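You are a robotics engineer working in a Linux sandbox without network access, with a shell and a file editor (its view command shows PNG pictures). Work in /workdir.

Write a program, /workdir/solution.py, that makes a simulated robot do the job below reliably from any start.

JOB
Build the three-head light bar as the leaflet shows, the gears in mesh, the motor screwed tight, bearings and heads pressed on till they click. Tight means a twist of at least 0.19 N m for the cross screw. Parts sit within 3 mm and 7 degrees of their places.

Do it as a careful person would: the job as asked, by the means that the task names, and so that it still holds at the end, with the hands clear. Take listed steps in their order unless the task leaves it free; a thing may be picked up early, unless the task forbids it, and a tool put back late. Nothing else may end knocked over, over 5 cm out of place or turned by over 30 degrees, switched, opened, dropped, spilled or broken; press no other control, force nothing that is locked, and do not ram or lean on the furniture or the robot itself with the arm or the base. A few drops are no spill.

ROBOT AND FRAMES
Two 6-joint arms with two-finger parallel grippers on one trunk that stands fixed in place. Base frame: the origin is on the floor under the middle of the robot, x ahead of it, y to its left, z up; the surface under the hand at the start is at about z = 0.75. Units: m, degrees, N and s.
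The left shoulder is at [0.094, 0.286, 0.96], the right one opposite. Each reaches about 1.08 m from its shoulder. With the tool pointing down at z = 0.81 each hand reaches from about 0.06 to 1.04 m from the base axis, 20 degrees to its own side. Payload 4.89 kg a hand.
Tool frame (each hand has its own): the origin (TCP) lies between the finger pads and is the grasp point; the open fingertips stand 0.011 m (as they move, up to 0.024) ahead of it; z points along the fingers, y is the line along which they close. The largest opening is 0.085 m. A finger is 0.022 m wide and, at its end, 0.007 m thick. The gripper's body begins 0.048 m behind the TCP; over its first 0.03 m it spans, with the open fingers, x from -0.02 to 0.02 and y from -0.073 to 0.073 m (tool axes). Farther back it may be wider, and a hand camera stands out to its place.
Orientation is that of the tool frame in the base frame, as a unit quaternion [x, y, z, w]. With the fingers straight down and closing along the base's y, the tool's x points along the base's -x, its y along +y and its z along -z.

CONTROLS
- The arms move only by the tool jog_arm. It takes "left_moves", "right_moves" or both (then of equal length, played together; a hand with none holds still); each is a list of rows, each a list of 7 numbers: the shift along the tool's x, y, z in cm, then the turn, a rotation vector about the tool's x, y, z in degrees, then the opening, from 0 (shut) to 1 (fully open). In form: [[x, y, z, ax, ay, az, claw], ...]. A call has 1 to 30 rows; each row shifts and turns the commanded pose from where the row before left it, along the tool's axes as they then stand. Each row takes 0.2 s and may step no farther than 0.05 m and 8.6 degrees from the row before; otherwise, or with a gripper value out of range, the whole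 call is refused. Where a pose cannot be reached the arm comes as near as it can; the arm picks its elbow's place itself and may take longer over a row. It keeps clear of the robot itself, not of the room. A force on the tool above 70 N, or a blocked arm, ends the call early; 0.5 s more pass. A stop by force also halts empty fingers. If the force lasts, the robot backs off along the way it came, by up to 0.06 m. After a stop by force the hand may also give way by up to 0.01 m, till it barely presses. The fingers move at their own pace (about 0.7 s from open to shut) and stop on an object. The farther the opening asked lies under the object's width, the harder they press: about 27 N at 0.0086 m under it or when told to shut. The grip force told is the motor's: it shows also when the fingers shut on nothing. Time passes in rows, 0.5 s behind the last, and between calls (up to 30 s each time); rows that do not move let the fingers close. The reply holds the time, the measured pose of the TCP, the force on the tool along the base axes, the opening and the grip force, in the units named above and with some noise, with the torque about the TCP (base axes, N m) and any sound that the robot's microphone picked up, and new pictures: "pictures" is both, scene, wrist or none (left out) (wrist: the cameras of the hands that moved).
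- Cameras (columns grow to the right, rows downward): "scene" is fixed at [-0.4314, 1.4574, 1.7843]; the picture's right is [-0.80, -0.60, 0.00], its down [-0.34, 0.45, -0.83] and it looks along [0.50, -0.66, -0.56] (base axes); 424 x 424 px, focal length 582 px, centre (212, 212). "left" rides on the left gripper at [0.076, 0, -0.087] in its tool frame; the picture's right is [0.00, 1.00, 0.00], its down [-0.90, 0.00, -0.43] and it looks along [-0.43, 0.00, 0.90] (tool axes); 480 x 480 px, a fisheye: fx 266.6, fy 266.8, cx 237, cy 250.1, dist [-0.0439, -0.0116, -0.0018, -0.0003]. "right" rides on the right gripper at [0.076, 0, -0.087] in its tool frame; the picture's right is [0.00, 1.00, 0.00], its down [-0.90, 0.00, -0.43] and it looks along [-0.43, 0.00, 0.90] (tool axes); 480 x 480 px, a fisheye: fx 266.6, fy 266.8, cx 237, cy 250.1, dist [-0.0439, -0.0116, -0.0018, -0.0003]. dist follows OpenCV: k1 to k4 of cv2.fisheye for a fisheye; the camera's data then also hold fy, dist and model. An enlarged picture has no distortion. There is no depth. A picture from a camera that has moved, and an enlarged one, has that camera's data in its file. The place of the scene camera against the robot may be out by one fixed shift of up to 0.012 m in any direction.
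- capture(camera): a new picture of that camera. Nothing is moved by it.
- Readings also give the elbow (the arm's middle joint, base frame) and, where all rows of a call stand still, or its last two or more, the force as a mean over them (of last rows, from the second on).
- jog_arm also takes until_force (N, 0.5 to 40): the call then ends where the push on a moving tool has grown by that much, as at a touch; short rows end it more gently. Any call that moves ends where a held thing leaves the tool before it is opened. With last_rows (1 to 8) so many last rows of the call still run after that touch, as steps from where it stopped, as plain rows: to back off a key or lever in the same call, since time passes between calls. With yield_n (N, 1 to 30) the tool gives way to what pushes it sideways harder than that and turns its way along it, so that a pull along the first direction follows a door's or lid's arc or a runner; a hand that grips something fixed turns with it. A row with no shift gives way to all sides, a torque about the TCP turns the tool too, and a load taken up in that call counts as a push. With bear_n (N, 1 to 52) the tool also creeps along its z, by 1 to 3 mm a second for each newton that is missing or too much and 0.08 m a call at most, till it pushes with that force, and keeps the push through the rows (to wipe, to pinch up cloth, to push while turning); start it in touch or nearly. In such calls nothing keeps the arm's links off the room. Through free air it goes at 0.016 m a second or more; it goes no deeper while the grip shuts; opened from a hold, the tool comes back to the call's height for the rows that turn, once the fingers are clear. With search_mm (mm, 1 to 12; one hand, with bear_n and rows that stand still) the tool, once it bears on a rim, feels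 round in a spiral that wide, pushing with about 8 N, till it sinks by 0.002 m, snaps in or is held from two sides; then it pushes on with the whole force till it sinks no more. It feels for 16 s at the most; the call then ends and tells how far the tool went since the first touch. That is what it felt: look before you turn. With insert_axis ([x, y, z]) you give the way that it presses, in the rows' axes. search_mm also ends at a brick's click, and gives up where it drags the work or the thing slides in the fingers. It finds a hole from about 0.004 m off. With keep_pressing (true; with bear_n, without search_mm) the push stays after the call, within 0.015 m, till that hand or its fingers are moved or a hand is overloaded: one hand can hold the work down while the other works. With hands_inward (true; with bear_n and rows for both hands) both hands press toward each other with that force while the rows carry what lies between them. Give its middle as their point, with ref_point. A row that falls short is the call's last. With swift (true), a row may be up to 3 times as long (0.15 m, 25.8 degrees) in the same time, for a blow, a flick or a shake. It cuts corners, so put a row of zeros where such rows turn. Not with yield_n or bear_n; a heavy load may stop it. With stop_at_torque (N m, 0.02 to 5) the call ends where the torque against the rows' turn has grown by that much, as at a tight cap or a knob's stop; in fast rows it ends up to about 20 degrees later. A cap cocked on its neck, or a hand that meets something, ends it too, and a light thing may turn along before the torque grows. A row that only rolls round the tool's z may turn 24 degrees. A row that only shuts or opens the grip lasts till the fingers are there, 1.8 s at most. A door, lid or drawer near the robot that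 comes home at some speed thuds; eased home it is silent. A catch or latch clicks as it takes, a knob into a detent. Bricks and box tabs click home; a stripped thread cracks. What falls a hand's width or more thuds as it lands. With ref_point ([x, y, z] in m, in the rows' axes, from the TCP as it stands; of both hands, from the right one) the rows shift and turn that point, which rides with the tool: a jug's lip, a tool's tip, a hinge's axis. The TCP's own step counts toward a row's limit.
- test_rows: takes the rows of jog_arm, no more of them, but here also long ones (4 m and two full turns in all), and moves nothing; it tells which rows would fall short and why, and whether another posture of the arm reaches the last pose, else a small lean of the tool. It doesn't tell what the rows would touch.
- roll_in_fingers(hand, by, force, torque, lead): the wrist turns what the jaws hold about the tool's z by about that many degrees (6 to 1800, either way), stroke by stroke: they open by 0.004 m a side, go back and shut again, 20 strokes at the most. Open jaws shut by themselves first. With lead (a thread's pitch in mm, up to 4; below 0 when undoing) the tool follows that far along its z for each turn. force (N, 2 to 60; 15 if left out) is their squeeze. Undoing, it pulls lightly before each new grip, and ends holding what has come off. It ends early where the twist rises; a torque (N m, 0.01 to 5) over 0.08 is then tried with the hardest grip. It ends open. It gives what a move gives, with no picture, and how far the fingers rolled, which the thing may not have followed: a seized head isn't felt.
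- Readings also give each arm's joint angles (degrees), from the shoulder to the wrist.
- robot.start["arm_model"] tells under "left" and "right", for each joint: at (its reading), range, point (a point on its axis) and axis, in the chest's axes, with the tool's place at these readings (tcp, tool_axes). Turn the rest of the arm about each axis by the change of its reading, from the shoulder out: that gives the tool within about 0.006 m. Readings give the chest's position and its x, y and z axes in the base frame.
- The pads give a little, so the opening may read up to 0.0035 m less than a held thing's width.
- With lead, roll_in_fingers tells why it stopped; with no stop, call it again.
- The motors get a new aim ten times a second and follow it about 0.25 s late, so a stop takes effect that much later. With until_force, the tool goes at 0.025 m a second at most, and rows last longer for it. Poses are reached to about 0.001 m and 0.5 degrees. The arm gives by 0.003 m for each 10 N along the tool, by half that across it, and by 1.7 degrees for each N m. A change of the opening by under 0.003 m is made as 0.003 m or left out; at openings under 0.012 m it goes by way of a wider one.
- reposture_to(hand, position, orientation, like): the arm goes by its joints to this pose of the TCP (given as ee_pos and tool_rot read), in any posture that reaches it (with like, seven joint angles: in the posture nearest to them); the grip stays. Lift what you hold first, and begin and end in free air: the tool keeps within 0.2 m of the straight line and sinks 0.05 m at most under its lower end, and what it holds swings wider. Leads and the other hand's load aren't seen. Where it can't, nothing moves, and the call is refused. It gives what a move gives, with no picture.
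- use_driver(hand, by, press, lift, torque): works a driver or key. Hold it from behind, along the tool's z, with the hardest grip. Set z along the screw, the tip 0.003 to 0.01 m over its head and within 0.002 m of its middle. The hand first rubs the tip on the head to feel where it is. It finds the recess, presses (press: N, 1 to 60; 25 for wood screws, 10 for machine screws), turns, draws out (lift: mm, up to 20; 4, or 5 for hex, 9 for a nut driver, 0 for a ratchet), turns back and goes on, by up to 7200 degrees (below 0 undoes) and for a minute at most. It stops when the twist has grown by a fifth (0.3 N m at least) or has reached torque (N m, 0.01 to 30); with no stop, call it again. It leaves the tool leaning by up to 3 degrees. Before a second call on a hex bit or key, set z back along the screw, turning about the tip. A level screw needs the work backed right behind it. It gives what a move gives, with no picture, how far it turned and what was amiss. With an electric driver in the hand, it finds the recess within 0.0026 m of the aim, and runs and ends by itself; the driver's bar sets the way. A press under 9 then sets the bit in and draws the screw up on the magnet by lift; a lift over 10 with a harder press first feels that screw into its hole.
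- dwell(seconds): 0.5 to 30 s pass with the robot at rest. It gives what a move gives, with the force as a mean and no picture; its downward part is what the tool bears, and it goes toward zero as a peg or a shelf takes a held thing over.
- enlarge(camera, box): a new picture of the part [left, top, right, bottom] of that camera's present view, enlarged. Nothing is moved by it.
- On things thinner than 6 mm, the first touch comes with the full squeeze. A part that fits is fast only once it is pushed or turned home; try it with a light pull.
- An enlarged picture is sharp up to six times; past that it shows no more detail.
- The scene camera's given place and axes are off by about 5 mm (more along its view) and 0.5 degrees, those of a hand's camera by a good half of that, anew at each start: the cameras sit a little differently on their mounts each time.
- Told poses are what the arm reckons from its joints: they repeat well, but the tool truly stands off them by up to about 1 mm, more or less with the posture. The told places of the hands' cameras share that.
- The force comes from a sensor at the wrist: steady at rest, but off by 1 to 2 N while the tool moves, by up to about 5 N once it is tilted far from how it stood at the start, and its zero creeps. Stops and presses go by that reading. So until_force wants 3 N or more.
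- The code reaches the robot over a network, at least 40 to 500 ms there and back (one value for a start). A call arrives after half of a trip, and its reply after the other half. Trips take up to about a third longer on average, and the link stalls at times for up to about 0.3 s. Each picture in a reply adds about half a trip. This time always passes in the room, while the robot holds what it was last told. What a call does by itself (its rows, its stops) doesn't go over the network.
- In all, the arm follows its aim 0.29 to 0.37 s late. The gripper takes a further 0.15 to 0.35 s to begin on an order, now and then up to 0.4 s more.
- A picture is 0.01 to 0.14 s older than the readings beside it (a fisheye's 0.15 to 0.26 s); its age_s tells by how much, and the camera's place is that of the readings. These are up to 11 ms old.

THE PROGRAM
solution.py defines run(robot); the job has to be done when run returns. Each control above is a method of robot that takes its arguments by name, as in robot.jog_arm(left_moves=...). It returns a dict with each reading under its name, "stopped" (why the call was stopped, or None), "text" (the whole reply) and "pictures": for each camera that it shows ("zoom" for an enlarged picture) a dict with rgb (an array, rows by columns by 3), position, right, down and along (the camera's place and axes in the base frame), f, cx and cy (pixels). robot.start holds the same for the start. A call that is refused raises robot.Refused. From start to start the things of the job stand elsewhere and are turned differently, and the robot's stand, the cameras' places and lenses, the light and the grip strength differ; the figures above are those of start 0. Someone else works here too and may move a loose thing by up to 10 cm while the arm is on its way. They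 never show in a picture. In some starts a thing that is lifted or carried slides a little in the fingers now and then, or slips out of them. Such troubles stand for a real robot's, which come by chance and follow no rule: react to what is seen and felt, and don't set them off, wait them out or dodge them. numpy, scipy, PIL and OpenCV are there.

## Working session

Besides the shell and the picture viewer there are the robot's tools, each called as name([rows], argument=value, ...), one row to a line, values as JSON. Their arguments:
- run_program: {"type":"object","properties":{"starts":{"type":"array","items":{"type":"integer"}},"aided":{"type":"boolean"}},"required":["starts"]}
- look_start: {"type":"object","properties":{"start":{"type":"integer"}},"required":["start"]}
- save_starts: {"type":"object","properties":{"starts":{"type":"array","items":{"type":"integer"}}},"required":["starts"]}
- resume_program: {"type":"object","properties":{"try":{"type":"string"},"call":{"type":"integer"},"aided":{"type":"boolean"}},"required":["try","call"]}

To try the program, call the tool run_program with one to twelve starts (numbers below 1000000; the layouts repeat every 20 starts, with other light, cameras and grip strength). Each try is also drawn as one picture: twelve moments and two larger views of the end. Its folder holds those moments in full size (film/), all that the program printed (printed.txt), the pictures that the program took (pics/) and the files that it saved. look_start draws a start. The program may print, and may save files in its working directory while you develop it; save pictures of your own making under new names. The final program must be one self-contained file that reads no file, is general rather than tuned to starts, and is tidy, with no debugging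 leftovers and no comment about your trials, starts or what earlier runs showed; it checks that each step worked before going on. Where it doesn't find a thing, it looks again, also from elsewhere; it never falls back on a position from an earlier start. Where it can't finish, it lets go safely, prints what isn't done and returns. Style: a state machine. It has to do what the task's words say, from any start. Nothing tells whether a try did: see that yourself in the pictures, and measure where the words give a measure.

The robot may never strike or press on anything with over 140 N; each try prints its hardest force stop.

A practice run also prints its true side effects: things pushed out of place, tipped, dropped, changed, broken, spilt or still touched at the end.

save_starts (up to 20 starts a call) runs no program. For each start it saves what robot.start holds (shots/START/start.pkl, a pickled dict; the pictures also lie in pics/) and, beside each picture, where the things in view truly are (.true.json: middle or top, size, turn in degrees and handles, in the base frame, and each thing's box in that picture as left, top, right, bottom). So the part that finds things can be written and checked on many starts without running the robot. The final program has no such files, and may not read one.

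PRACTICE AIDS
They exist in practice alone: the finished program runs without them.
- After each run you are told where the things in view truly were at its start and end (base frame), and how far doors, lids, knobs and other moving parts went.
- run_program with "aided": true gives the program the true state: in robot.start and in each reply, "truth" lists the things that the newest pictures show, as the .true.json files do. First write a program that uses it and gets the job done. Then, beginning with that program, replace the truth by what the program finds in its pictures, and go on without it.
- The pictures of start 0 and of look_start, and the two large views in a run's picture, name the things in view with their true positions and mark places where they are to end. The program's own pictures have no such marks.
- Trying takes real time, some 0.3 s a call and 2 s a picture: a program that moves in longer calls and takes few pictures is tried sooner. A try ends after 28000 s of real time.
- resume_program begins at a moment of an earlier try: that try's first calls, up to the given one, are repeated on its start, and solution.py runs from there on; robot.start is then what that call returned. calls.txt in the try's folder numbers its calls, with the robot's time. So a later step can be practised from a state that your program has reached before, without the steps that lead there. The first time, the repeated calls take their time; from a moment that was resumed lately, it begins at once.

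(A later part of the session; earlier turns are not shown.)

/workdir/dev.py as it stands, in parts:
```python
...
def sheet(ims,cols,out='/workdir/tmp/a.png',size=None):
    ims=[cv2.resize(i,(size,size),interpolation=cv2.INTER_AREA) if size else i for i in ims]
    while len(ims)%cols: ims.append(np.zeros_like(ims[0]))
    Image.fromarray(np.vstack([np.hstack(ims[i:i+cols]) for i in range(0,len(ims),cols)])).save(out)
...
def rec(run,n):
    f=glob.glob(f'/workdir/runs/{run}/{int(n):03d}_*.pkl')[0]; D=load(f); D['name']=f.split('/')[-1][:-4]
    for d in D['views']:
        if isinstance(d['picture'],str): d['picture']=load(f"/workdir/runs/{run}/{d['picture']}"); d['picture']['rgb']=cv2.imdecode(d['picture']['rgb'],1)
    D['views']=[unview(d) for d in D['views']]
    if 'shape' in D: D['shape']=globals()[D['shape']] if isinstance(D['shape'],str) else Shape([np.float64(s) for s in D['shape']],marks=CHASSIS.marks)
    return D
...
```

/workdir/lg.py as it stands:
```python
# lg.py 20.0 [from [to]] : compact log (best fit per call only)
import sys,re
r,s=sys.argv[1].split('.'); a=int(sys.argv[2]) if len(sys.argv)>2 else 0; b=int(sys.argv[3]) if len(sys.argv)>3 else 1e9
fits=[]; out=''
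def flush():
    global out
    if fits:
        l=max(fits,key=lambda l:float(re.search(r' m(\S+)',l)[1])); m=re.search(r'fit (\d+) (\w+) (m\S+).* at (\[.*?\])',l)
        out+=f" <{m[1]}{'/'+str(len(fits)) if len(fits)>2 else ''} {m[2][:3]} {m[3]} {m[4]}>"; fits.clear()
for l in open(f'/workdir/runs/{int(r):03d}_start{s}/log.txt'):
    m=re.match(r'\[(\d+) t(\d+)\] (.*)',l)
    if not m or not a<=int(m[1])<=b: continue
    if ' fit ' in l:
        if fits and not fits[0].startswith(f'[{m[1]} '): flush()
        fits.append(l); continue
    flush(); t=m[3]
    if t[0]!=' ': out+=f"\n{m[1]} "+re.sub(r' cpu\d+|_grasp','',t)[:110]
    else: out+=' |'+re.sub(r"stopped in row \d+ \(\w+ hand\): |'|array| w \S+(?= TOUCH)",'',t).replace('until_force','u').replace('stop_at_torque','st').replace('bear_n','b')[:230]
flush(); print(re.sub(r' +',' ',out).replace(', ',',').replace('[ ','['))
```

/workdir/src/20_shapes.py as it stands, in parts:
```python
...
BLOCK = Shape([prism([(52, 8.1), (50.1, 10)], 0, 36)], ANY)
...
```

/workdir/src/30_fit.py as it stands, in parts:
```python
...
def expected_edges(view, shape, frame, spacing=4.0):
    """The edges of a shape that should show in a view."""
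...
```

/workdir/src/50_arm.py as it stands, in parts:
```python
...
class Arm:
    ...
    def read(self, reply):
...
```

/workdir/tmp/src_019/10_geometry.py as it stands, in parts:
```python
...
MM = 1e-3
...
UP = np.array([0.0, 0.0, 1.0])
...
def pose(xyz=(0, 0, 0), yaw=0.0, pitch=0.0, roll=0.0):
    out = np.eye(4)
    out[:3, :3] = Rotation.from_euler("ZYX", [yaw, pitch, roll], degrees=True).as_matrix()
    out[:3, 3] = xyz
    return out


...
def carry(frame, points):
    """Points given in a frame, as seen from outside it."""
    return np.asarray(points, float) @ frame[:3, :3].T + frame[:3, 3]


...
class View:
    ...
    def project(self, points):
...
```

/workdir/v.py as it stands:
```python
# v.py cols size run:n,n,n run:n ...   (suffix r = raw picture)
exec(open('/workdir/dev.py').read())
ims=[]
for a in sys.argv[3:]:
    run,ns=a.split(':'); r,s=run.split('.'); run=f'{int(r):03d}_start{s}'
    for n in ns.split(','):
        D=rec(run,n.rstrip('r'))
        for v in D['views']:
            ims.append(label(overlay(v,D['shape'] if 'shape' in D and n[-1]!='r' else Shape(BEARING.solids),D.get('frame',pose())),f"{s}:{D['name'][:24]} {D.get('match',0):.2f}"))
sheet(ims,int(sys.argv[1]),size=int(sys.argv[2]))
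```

```bash
cd /workdir && cat src/40_survey.py; cat devlog.py; cat tmp/x3.py
```

```text
# ---------------------------------------------------------------------------------------------
# Finding the things on the bench
# ---------------------------------------------------------------------------------------------

CELL = 2 * MM
PART, WOOD, PLASTIC = range(3)


@dataclass(eq=False)
class Kind:
    name: str
    shape: Shape
    count: int
    period: float           # the turn in degrees after which it looks the same; 0 if it is round
    stuff: int
    level: float            # height of the face that shows most from above, mm
    colour: tuple           # of that face: lightness, redness and blueness against the bench
    rests: tuple = ()       # (pitch, roll) of the ways it can lie when fallen, the handiest first


chassis = Kind("chassis", CHASSIS, 1, 180, PART, 30, (0.15, 0.33, 0.13))
spindle = Kind("spindle", SPINDLE, 3, 360 / 22, PART, 20, (-1.05, 0.28, 0.12), ((21, 0), (113, 0)))
long_rack = Kind("spindle rack", LONG_RACK, 1, 180, WOOD, 16, (-0.1, 0.68, -0.34))
stand = Kind("driver stand", STAND, 1, 180, WOOD, 70, (0.0, 0.68, -0.32))
motor = Kind("motor", MOTOR, 1, 180, PART, 24, (0.06, 0.3, 0.12), ((0, 24), (90, 0)))
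block = Kind("end block", BLOCK, 2, 180, PART, 36, (-0.65, 0.3, 0.13), ((90, 0), (0, 90), (180, 0)))
head = Kind("head", HEAD, 3, 0, PART, 39, (0.2, 0.24, 0.15), ((90, 0), (180, 0)))
idler = Kind("idler", IDLER, 2, 20, PART, 8, (0.27, 0.36, -0.1), ((50, 0), (143, 0), (180, 0)))
bearing = Kind("bearing", BEARING, 3, 0, PART, 12, (-0.3, 0.57, 0.07), ((90, 0),))
sleeve = Kind("sleeve", SLEEVE, 2, 0, PART, 24, (0.18, 0.32, 0.08), ((90, 0),))
screw = Kind("screw", SCREW, 2, 0, PART, 17, (0.04, 0.24, 0.08), ((79, 0), (180, 0)))
short_rack = Kind("screw rack", SHORT_RACK, 1, 180, WOOD, 16, (-0.1, 0.63, -0.32))
driver = Kind("driver", DRIVER, 1, 60, PLASTIC, 150, (-0.6, -0.05, 0.85), ((0, 88),))
unknown = Kind("unknown thing", SCREW, 0, 0, PART, 0, ())
SOUGHT = (spindle, long_rack, stand, motor, block, head, idler, bearing, sleeve, screw, short_rack)
RACK_LIFT = 6 * MM      # a spindle stands that much higher in its rack


@dataclass(eq=False)
class Thing:
    kind: Kind
    frame: np.ndarray
    shape: Shape = None

    def __post_init__(self):
        self.shape = self.shape or self.kind.shape

    @property
    def solids(self):
        return self.shape.at(self.frame)

    @property
    def middle(self):
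        return carry(self.frame, self.shape.middle)

    @property
    def top(self):
        return carry(self.frame, self.shape.corners)[:, 2].max()

    @property
    def floor(self):
        return max(carry(self.frame, self.shape.corners)[:, 2].min(), BENCH_Z)

    @property
    def fallen(self):
        return tilt_of(self.frame) > 10 or self.floor > BENCH_Z + 0.01


def is_green(rgb):
    red, green, blue = np.moveaxis(rgb, 2, 0)
    return (green > 1.22 * red) & (green > 1.03 * blue) & (green > 45)


def colours(view):
    """Lightness, redness and blueness of each pixel, as logarithms against the bench near it."""
    rgb = view.smooth(0.7) + 4
    bench = is_green(rgb) & (view.hidden == 0)
    if bench.sum() < 100:
        return np.zeros_like(rgb)
    rgb = np.log(rgb / np.median(rgb[bench], axis=0))
    weight = bench.astype(np.float32)
    rgb -= cv2.GaussianBlur(rgb * weight[..., None], (0, 0), 25) / (cv2.GaussianBlur(weight, (0, 0), 25)[..., None] + 0.02)
    return rgb @ np.float32([[0, 1, 0], [1, -1, -1], [0, 0, 1]])


def ramp(values, zero, one):
    return np.clip((values - zero) / (one - zero), 0, 1)


def level_grid(low, high, step):
    xs, ys = np.meshgrid(np.arange(low[0], high[0], step), np.arange(low[1], high[1], step), indexing="ij")
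    return np.dstack([xs, ys, np.full(xs.shape, BENCH_Z)])


def bench_extent(views):
    """The corners of the largest green patch at the bench's height."""
    grid = level_grid((0, -1.2), (1.4, 1.2), 4 * MM)
    green = np.maximum.reduce([sample(np.uint8(is_green(view.smooth(1.0) + 1)), view.project(grid), cv2.INTER_NEAREST)
                               for view in views])
    labels, _ = ndimage.label(cv2.morphologyEx(green, cv2.MORPH_OPEN, np.ones((5, 5))))
    patch = grid[labels == 1 + np.bincount(labels.ravel())[1:].argmax(), :2]
    return patch.min(0), patch.max(0)


def footprint(shape, yaw):
    """Weights for the inside of a shape seen from above, and for a band round it."""
    fine, half = 4, int(shape.radius / CELL) + 6
    size = (2 * half + 1) * fine
    mask = np.zeros((size, size), np.uint8)
    for corners in shape.at(pose(yaw=yaw)):
        cv2.fillConvexPoly(mask, cv2.convexHull(np.int32(corners[:, 1::-1] / CELL * fine + size / 2)), 1)
    gap = cv2.distanceTransform(1 - mask, cv2.DIST_L2, 3) * CELL / fine
    parts = [cv2.resize(np.float32(part), None, fx=1 / fine, fy=1 / fine, interpolation=cv2.INTER_AREA)
             for part in (mask, (gap > 1.5 * MM) & (gap < 8 * MM))]
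    return [part / part.sum() for part in parts]


class Survey:
    """Wide views of the bench, merged into maps at any height. What is explained is left out."""

    def __init__(self, views, low, high):
        self.views = views
        self.grid = level_grid(low - 0.02, high + 0.02, CELL)
        self.layers = []
        for view in views:
            colour = colours(view)
            _, red, blue = np.moveaxis(colour, 2, 0)
            wood, plastic = ramp(red, 0.42, 0.55) * ramp(blue, -0.1, -0.2), ramp(blue, 0.3, 0.5)
            part = ramp(red, 0.07, 0.2) * (1 - cv2.dilate(wood + plastic, np.ones((3, 3))))
            self.layers.append((np.dstack([part, wood, plastic]), colour, self.bench_mask(view, red < 0.1)))

    def bench_mask(self, view, green):
        """The part of a picture that the bench's top takes up: the hull of its green."""
        cells = sample(np.uint8(green & is_green(view.smooth(0.7))), view.project(self.grid), cv2.INTER_NEAREST)
        cells = cv2.findNonZero(cv2.morphologyEx(cells, cv2.MORPH_OPEN, np.ones((9, 9))))
        mask = np.zeros_like(view.hidden)
        if cells is not None:
            columns, rows = cv2.convexHull(cells)[:, 0].T
            corners = self.grid[rows, columns]
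            rim = np.linspace(corners, np.roll(corners, -1, 0), 30, axis=1).reshape(-1, 3)
            cv2.fillPoly(mask, [np.int32(view.project(rim).round())], 1)
        return cv2.erode(mask, np.ones((3, 3)))

    def explain(self, thing):
        self.views = [view.without(thing.solids) for view in self.views]
        return thing

    def nearest_views(self, frame):
        return sorted(self.views, key=lambda view: apart(view.frame, frame))[:3]

    def merged(self, level, stuff):
        """Maps of how much each cell looks like that stuff, of its colour and of how well it is seen.
        A view counts little where wood hides a part or a part hides wood."""
        total = np.zeros(self.grid.shape[:2] + (5,), np.float32)
        for view, (stuffs, colour, on_bench) in zip(self.views, self.layers):
            under = (view.eye[:2] - self.grid[0, 0, :2]) / CELL
            near = tuple(slice(max(0, int(at - 125)), int(at + 125)) for at in under)
            points = self.grid[near] + level * UP
            pixels = view.project(points)
            free = on_bench * (1 - cv2.dilate(view.hidden, np.ones((7, 7), np.uint8)))
            shares = sample(stuffs, pixels)
            other = (shares.max(2) - shares[..., stuff]) * (stuff != PLASTIC)
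            weight = (sample(free, pixels, cv2.INTER_NEAREST) * (1.1 - other)
                      * np.exp(-((points - view.eye)[..., :2] ** 2).sum(2) / 0.12 ** 2))
            values = np.dstack([shares[..., stuff], sample(colour, pixels), np.ones(weight.shape)])
            total[near] += weight[..., None] * values
        mean = total / (total[..., 4:] + 0.005)
        return mean[..., 0], mean[..., 1:4], mean[..., 4]

    def candidates(self, kind):
        """The frames at which outline and colour fit an upright thing of that kind, the best first."""
        share, colour, seen = self.merged(kind.level * MM, kind.stuff)
        best, yaws = np.zeros_like(share), np.zeros_like(share)
        for yaw in np.arange(0, 180, np.degrees(5 * MM / kind.shape.radius)) if kind.period == 180 else [0]:
            inside, band = footprint(kind.shape, yaw)
            score = cv2.filter2D(share - 0.5 * seen, -1, inside - band, borderType=cv2.BORDER_CONSTANT)
            yaws[score > best] = yaw
            best = np.maximum(best, score)
        found = []
        for cell in zip(*np.nonzero((best > 0.3) & (best == ndimage.maximum_filter(best, 9)))):
            inside, _ = footprint(kind.shape, yaws[cell])
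            cells = (np.indices(inside.shape).transpose(1, 2, 0) - len(inside) // 2 + cell)[..., ::-1]
            tint = np.tensordot(inside, sample(colour, cells), 2) / ((inside * sample(seen, cells)).sum() + 0.01)
            score = best[cell] - 0.1 * length((tint - kind.colour) / (0.2, 0.1, 0.07))
            if score > (0.3 if kind.stuff == WOOD else 0.42):
                found.append((score, pose(self.grid[cell], yaws[cell])))
        frames = []
        for _, frame in sorted(found, key=lambda entry: -entry[0]):
            if all(apart(frame, other) > min(kind.shape.radius, 0.025) for other in frames):
                frames.append(frame)
        return frames

    def find(self, kind, count, places=None):
        """Up to so many upright things of a kind: anywhere, or only at the given places."""
        frames = [frame for frame in (self.candidates(kind) if count > 0 else [])
                  if places is None or any(apart(frame, place) < 8 * MM for place in places)]
        fits = [fit_pose(self.nearest_views(frame), kind.shape, frame, (1.5, 1.5, 0.01),
                         (0.01, 0.01, 3 if kind.period == 180 else 0.01), reach=max(3 * MM, 0.08 * kind.shape.radius))
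                for frame in frames[:count]]
        things = [self.explain(Thing(kind, fit.frame)) for fit in fits]
        if kind is stand and things and self.share_at(driver, things[0].frame) > 0.3:
            things.append(self.explain(Thing(driver, things[0].frame)))
        return things

    def find_chassis(self, shape, guesses):
        """The chassis' frame or None. The marks on the plate tell which end is which."""
        plate, fittings = Shape(shape.solids, marks=shape.marks[:1]), Shape(shape.solids, marks=shape.marks[1:])
        fits = []
        for frame in guesses + [frame @ pose((x, 0, 0)) for frame in self.candidates(chassis)[:1] for x in (0, -0.03, 0.03)]:
            views = self.nearest_views(frame)
            frame = slide(views[:1], plate, frame, 0.025 * LEVEL)[1]
            fits.append(fit_pose(views, plate, frame, (5, 5, 0.01), (0.01, 0.01, 2), reach=5 * MM))
        if not fits or (fit := best_fit(fits)).match < 0.1:
            return None
        views = self.nearest_views(fit.frame)
        return max((fit.frame, fit.frame @ pose(yaw=180)), key=lambda way: slide(views, fittings, way, 4 * MM * LEVEL)[0])

    def share_at(self, kind, frame):
        cell = np.round((frame[:2, 3] - self.grid[0, 0, :2]) / CELL).astype(int)
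        return self.merged(kind.level * MM, kind.stuff)[0][tuple(cell)]

    def clutter(self):
        """All that is still unexplained: points on the large patches, and the small ones as things. A large
        patch is taken to rise away from the robot as the leaflet does, and a blue one to be as high as a bin."""
        part, wood, plastic = (self.merged(8 * MM, stuff)[0] for stuff in (PART, WOOD, PLASTIC))
        blue = cv2.morphologyEx(np.uint8(plastic > 0.5), cv2.MORPH_OPEN, np.ones((25, 25)))
        blue = cv2.dilate(blue, np.ones((15, 15)))
        taken = cv2.morphologyEx(np.uint8(part + wood + plastic > 0.53), cv2.MORPH_OPEN, np.ones((3, 3))) | blue
        labels, count = ndimage.label(taken)
        large, small = [], []
        for patch in (labels == label for label in range(1, count + 1)):
            size = np.sqrt(patch.sum()) * CELL
            if size > 0.1:
                height = np.minimum(0.16 * blue + 1.9 * CELL * np.cumsum(patch, axis=0) + 0.015, 0.29)
                patch[::2] = patch[:, ::2] = False
                large.append(self.grid[patch] + height[patch, None] * UP)
            else:
                middle = self.grid[patch].mean(0)
                outline = (self.grid[patch] - middle)[ConvexHull(self.grid[patch, :2]).vertices]
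                small.append(Thing(unknown, pose(middle), Shape([np.vstack([outline, outline + min(size, 0.06) * UP])])))
        return large, small


class Bench:
    """What is known of the things on the bench. The work is the chassis with all that is built on."""

    def __init__(self, views):
        self.low, self.high = bench_extent(views)
        self.work = None
        self.built = []
        self.loose = []
        self.clutter = []

    def all(self, kind):
        return [thing for thing in self.loose if thing.kind is kind]

    def missing(self, kind):
        return kind.count - self.built.count(kind) - len(self.all(kind))

    def recognise(self, views):
        low, high = bench_extent(views)
        self.low, self.high = np.maximum(self.low, low), np.minimum(self.high, high)
        survey = Survey(views, self.low, self.high)
        frame = survey.find_chassis(self.work.shape, [self.work.frame]) if self.work else survey.find_chassis(CHASSIS, [])
        if frame is None:
            raise Trouble("the chassis is not in sight")
        if self.built:
            frame = min((frame, frame @ pose(yaw=180)), key=lambda way: differ(way, self.work.frame))
        if self.work is None:
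            self.work = Thing(chassis, frame)
        elif differ(frame, self.work.frame) > 5 * MM:
            self.work.frame = frame
        survey.explain(self.work)
        places = {kind: [thing.frame for thing in self.all(kind)] for kind in SOUGHT}
        self.loose = [thing for kind in SOUGHT for thing in survey.find(kind, len(places[kind]), places[kind])]
        for kind in SOUGHT:
            self.loose += survey.find(kind, self.missing(kind))
        for rack, thing in itertools.product(self.all(long_rack), self.all(spindle)):
            if (np.abs(carry(inverse(rack.frame), thing.middle)) < LONG_RACK.corners.max(0))[:2].all():
                thing.frame = shifted(thing.frame, RACK_LIFT * UP)
        self.clutter, unexplained = survey.clutter()
        self.loose += unexplained

    def obstacles(self, but=None):
        things = [thing for thing in (self.work, *self.loose) if thing and thing is not but]
        return np.vstack([np.zeros((0, 3)), *self.clutter, *(carry(thing.frame, thing.shape.points) for thing in things)])

    def strays(self, view, near):
        """Unexplained things that a wide view shows near a frame."""
        survey = Survey([view], self.low, self.high)
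        for thing in (self.work, *self.loose):
            survey.explain(thing)
        known = cKDTree(self.obstacles()[:, :2])
        return [thing for thing in survey.clutter()[1] if apart(thing.frame, near) < 0.09
                and thing.shape.height > 7 * MM and known.query(thing.middle[:2])[0] > 7 * MM]

    def build_in(self, kind, place):
        self.built.append(kind)
        self.work.shape = Shape(self.work.shape.solids + kind.shape.at(place), marks=CHASSIS.marks)


# ---- development only ----
import pickle as _pk, time as _time, io as _io, base64 as _b64, zlib as _zl
from PIL import Image as _Image
np.set_printoptions(precision=2,suppress=True,linewidth=200)
_LOG=[]; _N={'calls':0,'t':0,'pic':0,'tag':''}
def _log(*a):
    with open('log.txt','a') as f: print(f"[{_N['calls']} t{_N['t']:.0f}]",*a,file=f)
def _extra(o):
    return [l.replace('the force on the tool changed by as much as was asked','TOUCH').split('; the commanded pose')[0] for l in o['text'].split('\n') if not l.startswith(('left_','right_','chest','time_s','left joints allow','right joints allow','taken')) and 'has an f, cx' not in l]
class _Proxy:
    def __init__(s,r): s._r=r; s.start=r.start; s.Refused=r.Refused
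    def __getattr__(s,n):
        f=getattr(s._r,n)
        def g(**k):
            o=f(**k); _N['calls']+=1; _N['t']=o.get('time_s',_N['t'])
            if n in('jog_arm','use_driver','test_rows','roll_in_fingers','reposture_to'):
                side='right' if 'right_moves' in k or k.get('hand')=='right' else 'left'; opt={a:b for a,b in k.items() if 'moves' not in a and a not in('hand','press','lift')}; opt.pop('ref_point',0); ex=_extra(o)
                if (opt or ex) and side+'_ee_pos' in o: _log('   ',opt,(np.array(o[side+'_ee_pos'])*1000).round(1),'F',o.get(side+'_mean force',o[side+'_wrist_force']),'w',o[side+'_grip_width'],*(('T',o[side+'_ft_torque'],'ypr',Rotation.from_matrix(Rotation.from_quat(o[side+'_tool_rot']).as_matrix()@FLIP).as_euler('ZYX',degrees=True).round(1)) if n=='use_driver' or 'ref_point' in k else ()),*ex)
            if o.get('truth'):
                with open('truth.pkl','ab') as _f: _pk.dump((_N['calls'],_N['t'],(n,{a:b for a,b in o.items() if a.endswith(('_ee_pos','_tool_rot','_grip_width'))}),o['truth']),_f)
            return o
        return g
def _dump(name,**kw):
    _N['pic']+=1; n=f"{_N['pic']:03d}_{_N['tag']}_{name}"
    with open(n+'.pkl','wb') as f: _pk.dump(kw,f)
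    return n
def _pic(p):
    if 'file' not in p:
        _N['rgb']=_N.get('rgb',0)+1; p['file']=f"rgb{_N['rgb']:04d}.pkl"
        with open(p['file'],'wb') as f: _pk.dump({**p,'rgb':cv2.imencode('.png',p['rgb'],[cv2.IMWRITE_PNG_COMPRESSION,1])[1]},f)
    return p['file']
def _vd(v): return dict(picture=_pic(v.picture),frame=v.frame,hidden=np.packbits(v.hidden))
def _shape_name(sh): return next((n for n,v in globals().items() if v is sh),None) or [np.float32(s) for s in sh.solids]
_fit_pose,_fit_edges=fit_pose,fit_edges
_CTX={}
def fit_pose(views,shape,frame,*a,**k):
    f=_fit_pose(views,shape,frame,*a,**k)
    if views[0].dist is None:
        sn=_shape_name(shape); H=_CTX['job'].arm.frame if frame[2,3]>.5 else np.eye(4)
        n=_dump('fit',views=[_vd(v) for v in views],shape=sn,prior=frame,frame=f.frame,hand=_CTX['job'].arm.frame,match=f.match,width=_CTX['job'].arm.width)
        _log('    fit',n[:3],sn if isinstance(sn,str) else 'work',f'm{f.match:.2f}','d',H[:3,:3].T@f.step[:3]*1000,'r',np.degrees(H[:3,:3].T@f.step[3:]),'at',(f.frame[:3,3]*1000).round(1),'inhand',((inverse(H)@f.frame)[:3,3]*1000).round(1))
    return f
def fit_edges(views,shape,arrange,spread,reaches):
    before=[_vd(v) for v in views]; f=_fit_edges(views,shape,arrange,spread,reaches)
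    if len(spread)==12: _log('    cal',_dump('cal',views=[_vd(v) for v in views],before=before,shape=_shape_name(shape),frame=f.frame,prior=arrange(np.zeros(12))[0],match=f.match)[:3],len(views),f'm{f.match:.2f}',f.step*1000)
    return f
_rec,_str=Bench.recognise,Bench.strays
def _bd(B): return dict(low=B.low,high=B.high,work=B.work and B.work.frame,solids=B.work and _shape_name(B.work.shape),built=[k.name for k in B.built],loose=[(t.kind.name,t.frame,*([t.shape.solids] if t.kind is unknown else [])) for t in B.loose],clutter=B.clutter)
def _recognise(B,views,*a):
    before=_bd(B)
    try: _rec(B,views,*a)
    finally: _log('    bench',_dump('survey',views=[_vd(v) for v in views],bench=_bd(B),before=before)[:3],len(B.loose),'+',len(B.built),'clutter',[len(c) for c in B.clutter],[(round(t.shape.reach*1000),(t.middle[:2]*1000).round()) for t in B.all(unknown)])
def _strays(B,view,near):
    r=_str(B,view,near)
    if r: _log('    strays',_dump('strays',views=[_vd(view)],bench=_bd(B),near=near)[:3],[(round(t.shape.height*1000),t.middle*1000) for t in r])
    return r
Bench.recognise,Bench.strays=_recognise,_strays
_KEEP={n:v for n,v in globals().items() if isinstance(v,(Kind,Shape)) or n.endswith('_grasp') or n in('Job','Arm','Bench','Thing','Grasp','Step','Shape','State','Handling','Mark')}
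_KEEP.update({'State.'+s.name:s for s in State})
class _P(_pk.Pickler):
    def persistent_id(s,o):
        if isinstance(o,_Proxy): return 'robot'
        if isinstance(o,View): return 'none'
        if isinstance(o,np.ndarray) and o.shape==(480,480,3): return 'rgb'
        return next((n for n,v in _KEEP.items() if v is o),None)
class _U(_pk.Unpickler):
    def persistent_load(s,n): return _CTX['robot'] if n=='robot' else None if n=='none' else np.zeros((480,480,3),np.uint8) if n=='rgb' else _KEEP[n]
def _wrap(name,f):
    def g(job,*a):
        _CTX['job']=job; _N['tag']=(job.step.text.replace(' ','') if job.steps else 'end')[:14]+'_'+name
        _log(name.upper(),job.step.text if job.steps else '',f'cpu{_time.process_time():.0f}',*((job.grasp.arm.side,job.find_grasp.__name__,f'merit{job.grasp.merit:.1f} yaw{yaw_of(job.grasp.frame):.0f} tilt{tilt_of(job.grasp.frame):.0f}') if name=='fetch' else ()))
        if name in('choose','recover','drive','align','survey','search'):
            if job.bench.work: job.bench.work.shape.__dict__.pop('points',None) if job.bench.work.shape is not CHASSIS and False else None
            with open(f"state_{_N['calls']:04d}_{name}.pkl",'wb') as o: _P(o).dump(job)
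        if _N['t']>TMAX or job.setbacks>SMAX: _log('DEV LIMIT'); print('dev limit'); return None
        if STOP and job.steps and job.step.text.startswith(STOP): job.use(None); return None
        return f(job,*a)
    return g
for _s in State: setattr(Job,_s.name.lower(),_wrap(_s.name.lower(),getattr(Job,_s.name.lower())))
def print(*a,**k):
    import builtins
    if 'file' in k: return builtins.print(*a,**k)
    _log('>>',*a)
    if a[0]!='done:': builtins.print(f"[{_N['calls']} t{_N['t']:.0f} {_N['tag']}]",' '.join(map(str,a))[:150])
TMAX=2300; SMAX=9; RESUME=None; STOP=None; SKIP=()
def run(robot):
    robot=_CTX['robot']=_Proxy(robot)
    if RESUME:
        _N['calls']=RESUME[0]; job=_U(_io.BytesIO(_zl.decompress(_b64.b64decode(RESUME[2])))).load()
        for arm in job.arms: arm.read(robot.start) if 'left_ee_pos' in robot.start else None
        job.survey=lambda: (job.__dict__.pop('survey'),State[RESUME[1].upper()])[1]
    else: job=Job(robot)
    job.steps=[s for s in job.steps if not any(k in s.text for k in SKIP)]
    job.run()
def _drop(job,pitch,roll,height):
    arm,bench=job.arm,job.bench; th=arm.load
    if height<0:
        F=[bench.work.frame@pose((-.05,.03,.033-height),y)@inverse(arm.held) for y in range(0,360,45)]; F=[f for f in F if arm.posture(f)]
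        job.travel(min(F,key=lambda f:abs(arm.turn_to(f)))); arm.load=None; arm.set_opening(job.grasp.width+.02); return
    ob=bench.obstacles(); spots=level_grid(bench.low+0.13,(bench.low[0]+.45,bench.high[1]-0.13),0.02).reshape(-1,3)
    free=cKDTree(ob[:,:2]).query(spots[:,:2])[0]
    for spot in spots[np.argsort(-np.minimum(free,.1)+.06*np.linalg.norm(spots-arm.frame[:3,3],axis=1))]:
        F=[lying(th.shape,spot,pose(yaw=y,pitch=pitch,roll=roll)@arm.held)@inverse(arm.held) for y in range(7,360,40)]
        F=[shifted(f,max(height,BENCH_Z+.006-carry(f,hand_hull(85)[0])[:,2].min())*UP) for f in F]
        F=[f for f in F if arm.posture(f) and arm.posture(shifted(f,.12*UP)) and arm.clearance(f,WIDEST,ob)>.015]
        if F: break
    job.travel(F[_N['calls']%len(F)]); arm.load=None; arm.set_opening(job.grasp.width+.035)
    bench.loose.append(Thing(unknown,pose(spot),Shape([turned((25+th.shape.reach/MM,0),(25+th.shape.reach/MM,50),count=12)])))
    _log('dropped',th.kind.name,spot*1000)
def _scatter(job,plan):
    steps=job.steps
    for kind,*how in plan:
        job.steps=[next(s for s in steps if s.kind is kind)]; job.setbacks=1
        try:
            if job.choose() is State.FETCH and job.fetch() is not State.SEARCH: _drop(job,*how)
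        except Trouble as t: print('scatter',t); job.recover(); job.near_place=False
    job.steps=steps; job.setbacks=0

_cal=Job.calibrate; _rwu=right_way_up
def right_way_up(view,frame):
    up=BLOCK.height*(frame[2,2]>0); _log('holes',sample(view.smooth(2.0),view.project(carry(frame,[(x*MM,0,up) for x in (-30,30,-21,21)]))).sum(1),frame[2,2])
    if _N.pop('flip',0) and frame[2,2]>.9: return frame@pose(BLOCK.height*UP,roll=180)
    return _rwu(view,frame)
_sd=Job.step_done
def _sd2(job):
    _N['flip']=job.step.text=='end block 1'; return _sd(job)
Job.step_done=_sd2
def _cal2(job):
    r=_cal(job); p=min(PLANS,key=lambda p:length(np.subtract(p,job.robot.start['left_ee_pos'][:2])))
    _scatter(job,PLANS[p][0]); job.steps=[s for s in job.steps if s.text in PLANS[p][1]]
    return State.SURVEY
Job.calibrate=_cal2
```

```bash
cd /workdir && python3 lg.py 20.0 | cut -c1-190 | head -70; cat tmp/t44.py; python3 v.py 3 420 20.0:11,12,13,14,83,13r
```

```text
0 SURVEY bearing 1 | bench 001 22 + 0 clutter [4025,3610] []
39 CALIBRATE bearing 1 | cal 002 4 m0.88 [-2.68 -0.62 -0. 0. 0. 0.28 0.02 -0.08 0.12 7.44 -0.01 -2.15] | cal 003 4 m0.91 [0.64 0.84 -0.04 -0. 0. -3.37 -0.71 -0.19 -2.33 -0.33 1.83 -2.43] | b
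57 CHOOSE end block 1
57 FETCH end block 1 left final merit5.2 yaw33 tilt15 <005 BLO m0.90 [718.2 290.2 750. ]>
59 holes [119.95 83.44 109.72 89.5 ] 0.9999999999999899 | {u: 6} [750.3 309.9 792. ] F [0.6,-0.6,1.1] w 0.0324
67 dropped end block [774. 714. 750.]
67 SURVEY end block 1 | bench 006 22 + 0 clutter [4019,3542] []
105 CHOOSE end block 1
105 FETCH end block 1 left final merit5.0 yaw92 tilt15 <007 BLO m0.73 [670.2 175.1 750. ]>
109 holes [123.79 111.32 121.1 117.3 ] 0.9999999999999984 | {u: 6} [668.3 213.9 792. ] F [0.8,-0.5,0.3] w 0.032
113 ALIGN end block 1 <008 BLO m0.94 [-26.7 0.1 -50.6]> <010 CHA m0.96 [563.4 255.9 749.8]>
116 SEAT end block 1 | {u: 5} [600.1 429.6 809.3] F [0.9,-0.3,2.1] w 0.02 TOUCH
119 PRESS end block 1 | {u: 4} [599.9 429.4 820.3] F [0.6,0.0,1.9] w 0.012 TOUCH | {b: 20} [599.8 429.5 819.4] F [0.51,-1.01,16.61] w 0.012
126 CHECK end block 1 <011 BLO m0.46 [561. 429.2 756.9]>
127 >> done: end block 1
127 CHOOSE end block 2
127 FETCH end block 2 left final merit4.9 yaw-48 tilt15 <012 BLO m0.75 [790.8 720.4 750. ]>
130 holes [76.27 106.23 79.37 98.18] 0.9999999999999876
130 CHOOSE end block 2
130 FETCH end block 2 left tipping merit-0.8 yaw-48 tilt45 <013 BLO m0.43 [791.2 720.3 786. ]>
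132 SEARCH end block 2 <014/16 BLO m0.31 [791.1 720.1 785.9]> <030/16 BLO m0.17 [504.7 155.9 782.3]> <046/16 BLO m0.13 [545. 283.1 782.3]> <064/16 BLO m0.07 [541.4 342.7 782.8]>
159 CHOOSE end block 2
159 >> choose: no end block is in sight
159 RECOVER end block 2
160 SURVEY end block 2 | bench 078 21 + 1 clutter [4103,3708] []
198 CHOOSE end block 2
198 FETCH end block 2 left final merit4.7 yaw132 tilt15 <079 BLO m0.95 [791. 720.1 750. ]>
201 holes [88.18 88.03 88.5 93.93] 0.9999999999999861 | {u: 6} [765.2 748.8 792.3] F [0.5,-0.3,0.3] w 0.032
205 ALIGN end block 2 <081 BLO m0.91 [-25.3 -0. -53. ]> <082 wor m0.84 [563.8 255.1 749.7]>
208 SEAT end block 2 | {u: 5} [604.6 82.3 809.4] F [1.3,-0.4,1.5] w 0.02 TOUCH
213 PRESS end block 2 | {u: 4} [603.8 82.2 820.3] F [0.6,-0.6,2.3] w 0.012 TOUCH | {b: 20} [603.5 82. 820.1] F [1.73,-0.3,15.83] w 0.012 | {b: 27} [603.4 82. 820. ] F [0.83,0.61,26.7] w 0.01
221 CHECK end block 2 <083 BLO m0.58 [565.1 82.3 756.9]>
222 >> done: end block 2
222 FINISH 
223 >> The light bar is built.
exec(open('/workdir/dev.py').read())
R=[]
for f in sorted(glob.glob('runs/01[689]_*/*endblock*_fetch_fit.pkl')):
    run,n=f.split('/')[1],f.split('/')[2][:3]; R.append(rec(run,n))
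for L,H in((52,37),(52,36),(52.2,36.2),(52.4,36.2)):
    S=Shape([prism([(L,8.1),(L-1.9,10)],0,H)],ANY)
    print(L,H,np.array([fit_pose(D['views'],S,D['frame'],(3,3,.3),(.01,.01,4)).match for D in R]).round(2))
S=Shape([prism([(52,8.1),(50.1,10)],0,36)],ANY)
print(np.array([fit_pose(D['views'],S,D['frame'],(3,3,3),(.01,.01,4)).frame[2,3]*1000-750 for D in R]).round(1))
# room for block grips
__name__='x'; sys.argv=sys.argv[:1]; exec(open('tmp/t40.py').read())
job=mk(); B=job.bench
for s in job.steps:
    if s.state is State.ALIGN and s.kind is not block: B.build_in(s.kind,s.place)
ob=carry(B.work.frame,B.work.shape.points); ob=ob[ob[:,2]>.7845]
for pitch in(5,10,15,20,25,30):
  o=[]
  for off in(26,30,34,38,42):
    h=Handling(20,15.5,18,(0,0,0),27,offset=off,pitch=pitch); r=[]
    for s in job.steps[-2:]:
        c=[]
        for lift,op in((10.5,28),(25,20),(40,20),(20.5,12)):
            F=shifted(B.work.frame@s.place@h.grip(),lift*MM*UP); local=carry(inverse(F),ob)
            c.append(min((local@p[:,:3].T+p[:,3]).max(1).min() for p in hand_hull(op)[1]))
        r.append(min(c)*1000)
    tip=carry(h.grip(),(0,0,-.024+.009))[0]*1000
    o.append(f'off{off} arm{tip:.0f} {r[0]:5.1f} {r[1]:5.1f}')
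  print(pitch,' | '.join(o))
```

View /workdir/tmp/a.png

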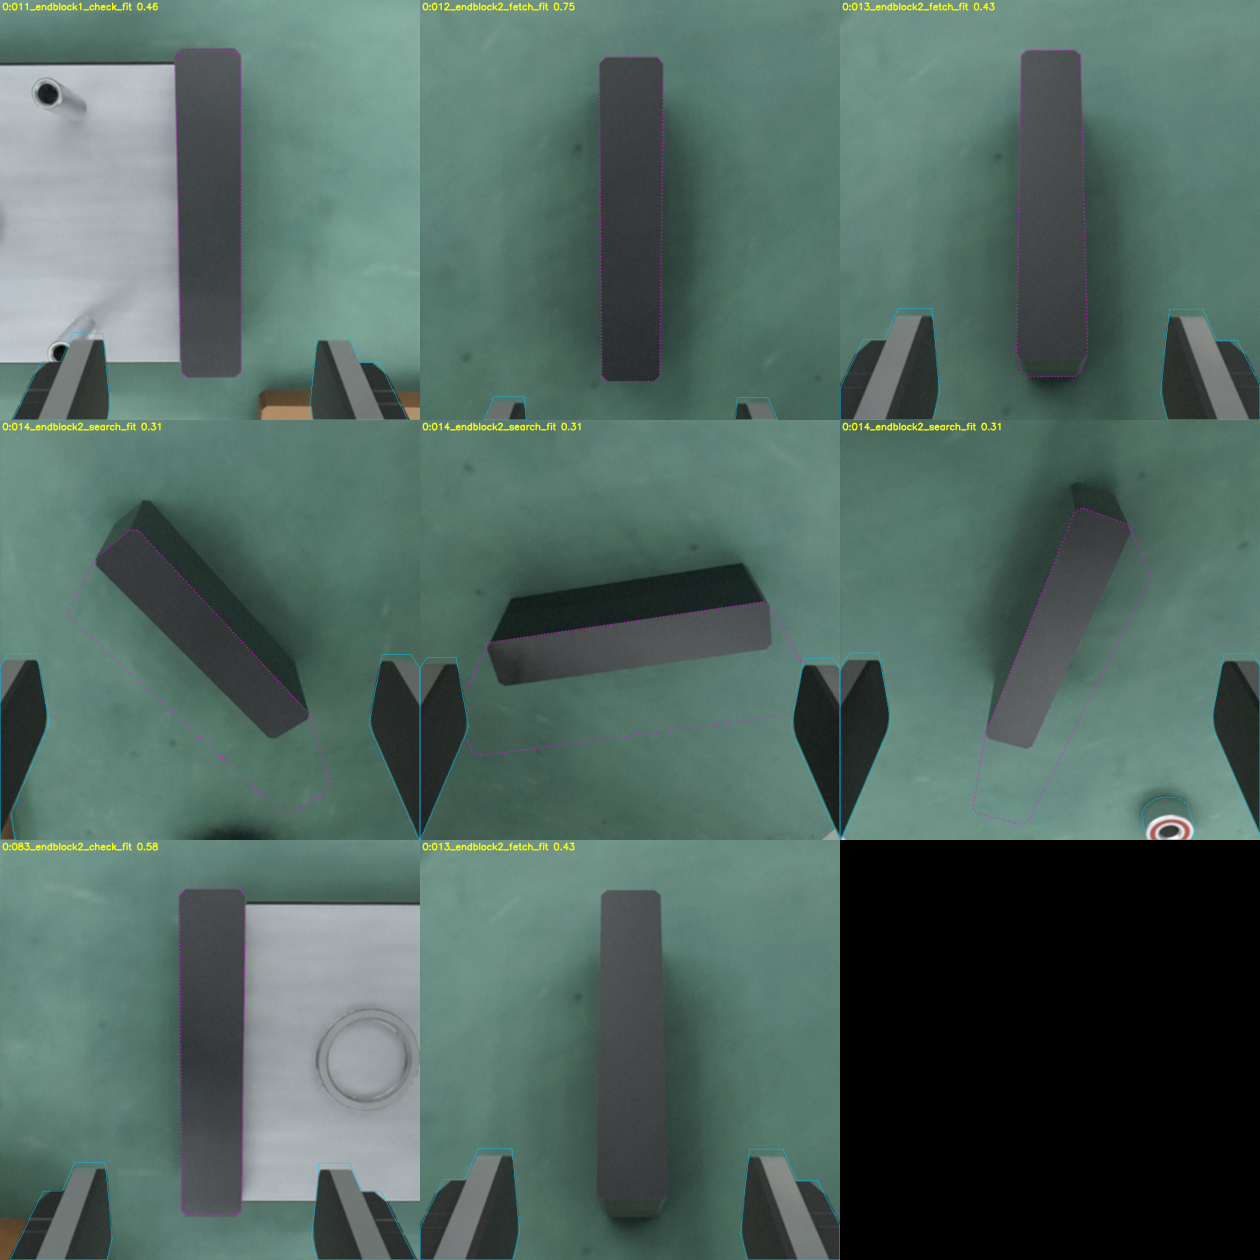

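```bash
cd /workdir && cat dev.py; cat tmp/meas.py; cat > tmp/t47.py <<'E'
exec(open('/workdir/dev.py').read())
ims=[]
for n in ('011','083','013','012'):
    D=rec('020_start0',n); v=D['views'][0]
    for c in ((52,0,36),(-52,0,36)):
        F=D['frame'] if D['frame'][2,2]>0 else D['frame']@pose(BLOCK.height*UP,roll=180)
        p=v.project(carry(F,np.array(c)*MM)); M=np.float32([[4,0,160-4*p[0]],[0,4,160-4*p[1]]])
        im=cv2.warpAffine(v.picture['rgb'],M,(320,320),flags=cv2.INTER_CUBIC); im=np.uint8(np.clip(im*1.8,0,255))
        e=expected_edges(v,BLOCK,D['frame'])
        for q in e.pixels@M[:,:2].T+M[:,2]: cv2.circle(im,tuple(int(round(a)) for a in q),1,(255,0,255),-1)
        ims.append(im)
sheet(ims,4,size=320)
E
python3 tmp/t47.py
```

```text
import glob,pickle,json,sys,time
from PIL import Image
for _f in sorted(glob.glob('/workdir/src/[1-8]*.py')): exec(compile(open(_f).read(),_f,'exec'))
np.set_printoptions(precision=3,suppress=True,linewidth=170)
def load(f): return pickle.load(open(f,'rb'))
def overlay(view,shape,frame,k=2,im=None,gamma=0.7):
    if im is None:
        im=cv2.resize(view.picture['rgb'],None,fx=k,fy=k,interpolation=cv2.INTER_CUBIC); im=(255*(im/255)**gamma).astype(np.uint8)
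        c,_=cv2.findContours(cv2.resize(view.hidden,None,fx=k,fy=k),cv2.RETR_LIST,cv2.CHAIN_APPROX_SIMPLE); cv2.drawContours(im,c,-1,(0,200,255),1)
    e=expected_edges(view,shape,frame)
    for p in e.pixels: cv2.circle(im,tuple(np.round(((p+0.5)*k-0.5)*16).astype(int)),12,(255,0,255),-1,cv2.LINE_AA,4)
    return im
def sheet(ims,cols,out='/workdir/tmp/a.png',size=None):
    ims=[cv2.resize(i,(size,size),interpolation=cv2.INTER_AREA) if size else i for i in ims]
    while len(ims)%cols: ims.append(np.zeros_like(ims[0]))
    Image.fromarray(np.vstack([np.hstack(ims[i:i+cols]) for i in range(0,len(ims),cols)])).save(out)
def per_mark(views,shape,frames):
    """median outward offset (mm) of every mark and the outline"""
    for name,sh in [('outline',Shape(shape.solids,shape.outline))]+[(f'r{np.linalg.norm((m.loop-m.loop.mean(0))[0])/MM:.1f} z{m.loop[0,2]/MM:.1f} s{m.side}',Shape(shape.solids,None,[m])) for m in shape.marks]:
        out=[]
        for v,F in zip(views,frames):
            e=expected_edges(v,sh,F)
            if not len(e.points): out.append('   -   '); continue
            s=v.pixels_per_metre(carry(F,e.points.mean(0))); o,st=find_edges(v.smooth(1),e,max(2,.7*MM*s)); m=st>7
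            out.append(f'{np.median(o[m])/s/MM if m.any() else 0:+.2f}/{np.median(st):2.0f}')
        print(f'{name:18s}',' '.join(out))
def vload(f):
    P=load(f if f.endswith('pkl') else f'/workdir/runs/{f}.pkl'); v=View(P,P['frame'])
    if 'hand' in P: v=v.without(hand_shape(P["width"]).at(P["hand"])[:-2])
    return v
def unview(d):
    v=View(d['picture'],d['frame']); v.hidden=np.unpackbits(d['hidden']).reshape(v.size,v.size).copy(); return v
def rec(run,n):
    f=glob.glob(f'/workdir/runs/{run}/{int(n):03d}_*.pkl')[0]; D=load(f); D['name']=f.split('/')[-1][:-4]
    for d in D['views']:
        if isinstance(d['picture'],str): d['picture']=load(f"/workdir/runs/{run}/{d['picture']}"); d['picture']['rgb']=cv2.imdecode(d['picture']['rgb'],1)
    D['views']=[unview(d) for d in D['views']]
    if 'shape' in D: D['shape']=globals()[D['shape']] if isinstance(D['shape'],str) else Shape([np.float64(s) for s in D['shape']],marks=CHASSIS.marks)
    return D
def truths(run):
    out=[]
    with open(f'/workdir/runs/{run}/truth.pkl','rb') as f:
        while True:
            try: out.append(pickle.load(f))
            except EOFError: return out
def label(im,t): cv2.putText(im,t,(5,22),0,.7,(255,255,0),2); return im
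import sys; sys.path.insert(0,'/workdir')
from dev import *
def measure(pics,make,dims,frame,pspread,mount=np.zeros(6),mspread=1e-7,reaches=(4,3,2,1.5,1,0.7,0.5,0.5,0.4),dspread=3.0,verbose=True):
    """free dims + pose + mount; uses nearest-curve residuals so that dims can vary"""
    from scipy.spatial import cKDTree
    names=list(dims); d0=np.array([dims[n] for n in names],float)
    views=[View(p) for p in pics]; told=[v.frame for v in views]; ims=[v.smooth(1.0) for v in views]
    x=np.zeros(12+len(names)); spread=np.r_[np.array(pspread[:3])*MM,np.radians(pspread[3:]),np.ones(6)*mspread,np.ones(len(names))*dspread*MM]
    def setup(x):
        M=nudged(np.eye(4),mount+x[6:12])
        for v,t in zip(views,told): v.frame=t@M
        return make(**dict(zip(names,d0+x[12:]/MM))),nudged(frame,x[:6])
    def allpts(sh): return np.vstack(sh.solids+[m[0] for m in sh.marks])
    for reach in reaches:
        sh,fr=setup(x); obs=[]
        for v,im in zip(views,ims):
            e=expected_edges(v,sh,fr,3.0)
            if len(e.points)==0: obs.append(None); continue
            span=max(2,reach*MM*v.pixels_per_metre(carry(fr,e.points.mean(0))))
            off,st=find_edges(im,e,span); obs.append((e.pixels,e.pixels+e.normals*off[:,None],np.clip((st-4)/25,0,1),np.full(len(st),span),e.normals))
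        def res(x):
            sh,fr=setup(x); out=[]
            for v,o in zip(views,obs):
                if o is None: continue
                e=expected_edges(v,sh,fr,1.0); dd,i=cKDTree(np.c_[e.pixels,e.normals*3]).query(np.c_[o[0],o[4]*3])
                out.append(((e.pixels[i]-o[1])*o[4]).sum(1))
            return np.concatenate(out)
        r=res(x); J=np.array([(res(x+5e-5*u)-r)/5e-5 if s>1e-6 else 0*r for u,s in zip(np.eye(len(x)),spread)]).T
        tr=np.concatenate([o[2] for o in obs if o]); sp=np.concatenate([o[3] for o in obs if o]); ch=np.zeros(len(x))
        for wd in (1,0.5,0.3,0.25):
            w=tr/(1+((r+J@ch)/(wd*sp))**2)**2
            N=J.T@(w[:,None]*J)+np.diag(spread**-2.0); ch=-np.linalg.solve(N,J.T@(w*r)+x/spread**2)
        x+=ch
    sh,fr=setup(x); sd=np.sqrt(np.diag(np.linalg.inv(N)))
    if verbose:
        print('med res px',np.median(np.abs(r[tr>0.5])).round(3),'pos',fr[:3,3]*1000,'yaw',round(yaw_of(fr),2),'tilt',round(tilt_of(fr),2))
        if np.max(mspread)>1e-6: print('mount',repr((mount+x[6:12])*1000),sd[6:12]*1000)
        print({n:(round(float(d),2),round(float(s/MM),2)) for n,d,s in zip(names,d0+x[12:]/MM,sd[12:])})
    return views,sh,fr,mount+x[6:12]
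def elevation(view,frame,us,vs,ppm=4,grid=10,gamma=0.5):
    """picture mapped on the frame's y-z plane, mm grid"""
    u=np.arange(us[0],us[1],1/ppm); v=np.arange(vs[1],vs[0],-1/ppm)
    U,V=np.meshgrid(u,v); X=carry(frame,np.stack([0*U,U,V],-1)*MM)
    im=sample(view.picture['rgb'],view.project(X),cv2.INTER_CUBIC); im=(255*(im/255)**gamma).astype(np.uint8); ov=im.copy()
    for a in range(int(np.ceil(us[0]/grid))*grid,us[1],grid): c=int((a-us[0])*ppm); cv2.line(ov,(c,0),(c,9999),(255,0,0) if a else (255,255,0)); cv2.putText(im,str(a),(c,10),0,0.33,(255,255,0))
    for a in range(int(np.ceil(vs[0]/grid))*grid,vs[1],grid): c=int((vs[1]-a)*ppm); cv2.line(ov,(0,c),(9999,c),(255,0,0) if a else (255,255,0)); cv2.putText(im,str(a),(0,c),0,0.33,(255,255,0))
    return cv2.addWeighted(im,0.7,ov,0.3,0)
def facing(view,p): d=np.array(p)-view.eye; return pose(p,np.degrees(np.arctan2(d[1],d[0])))
```

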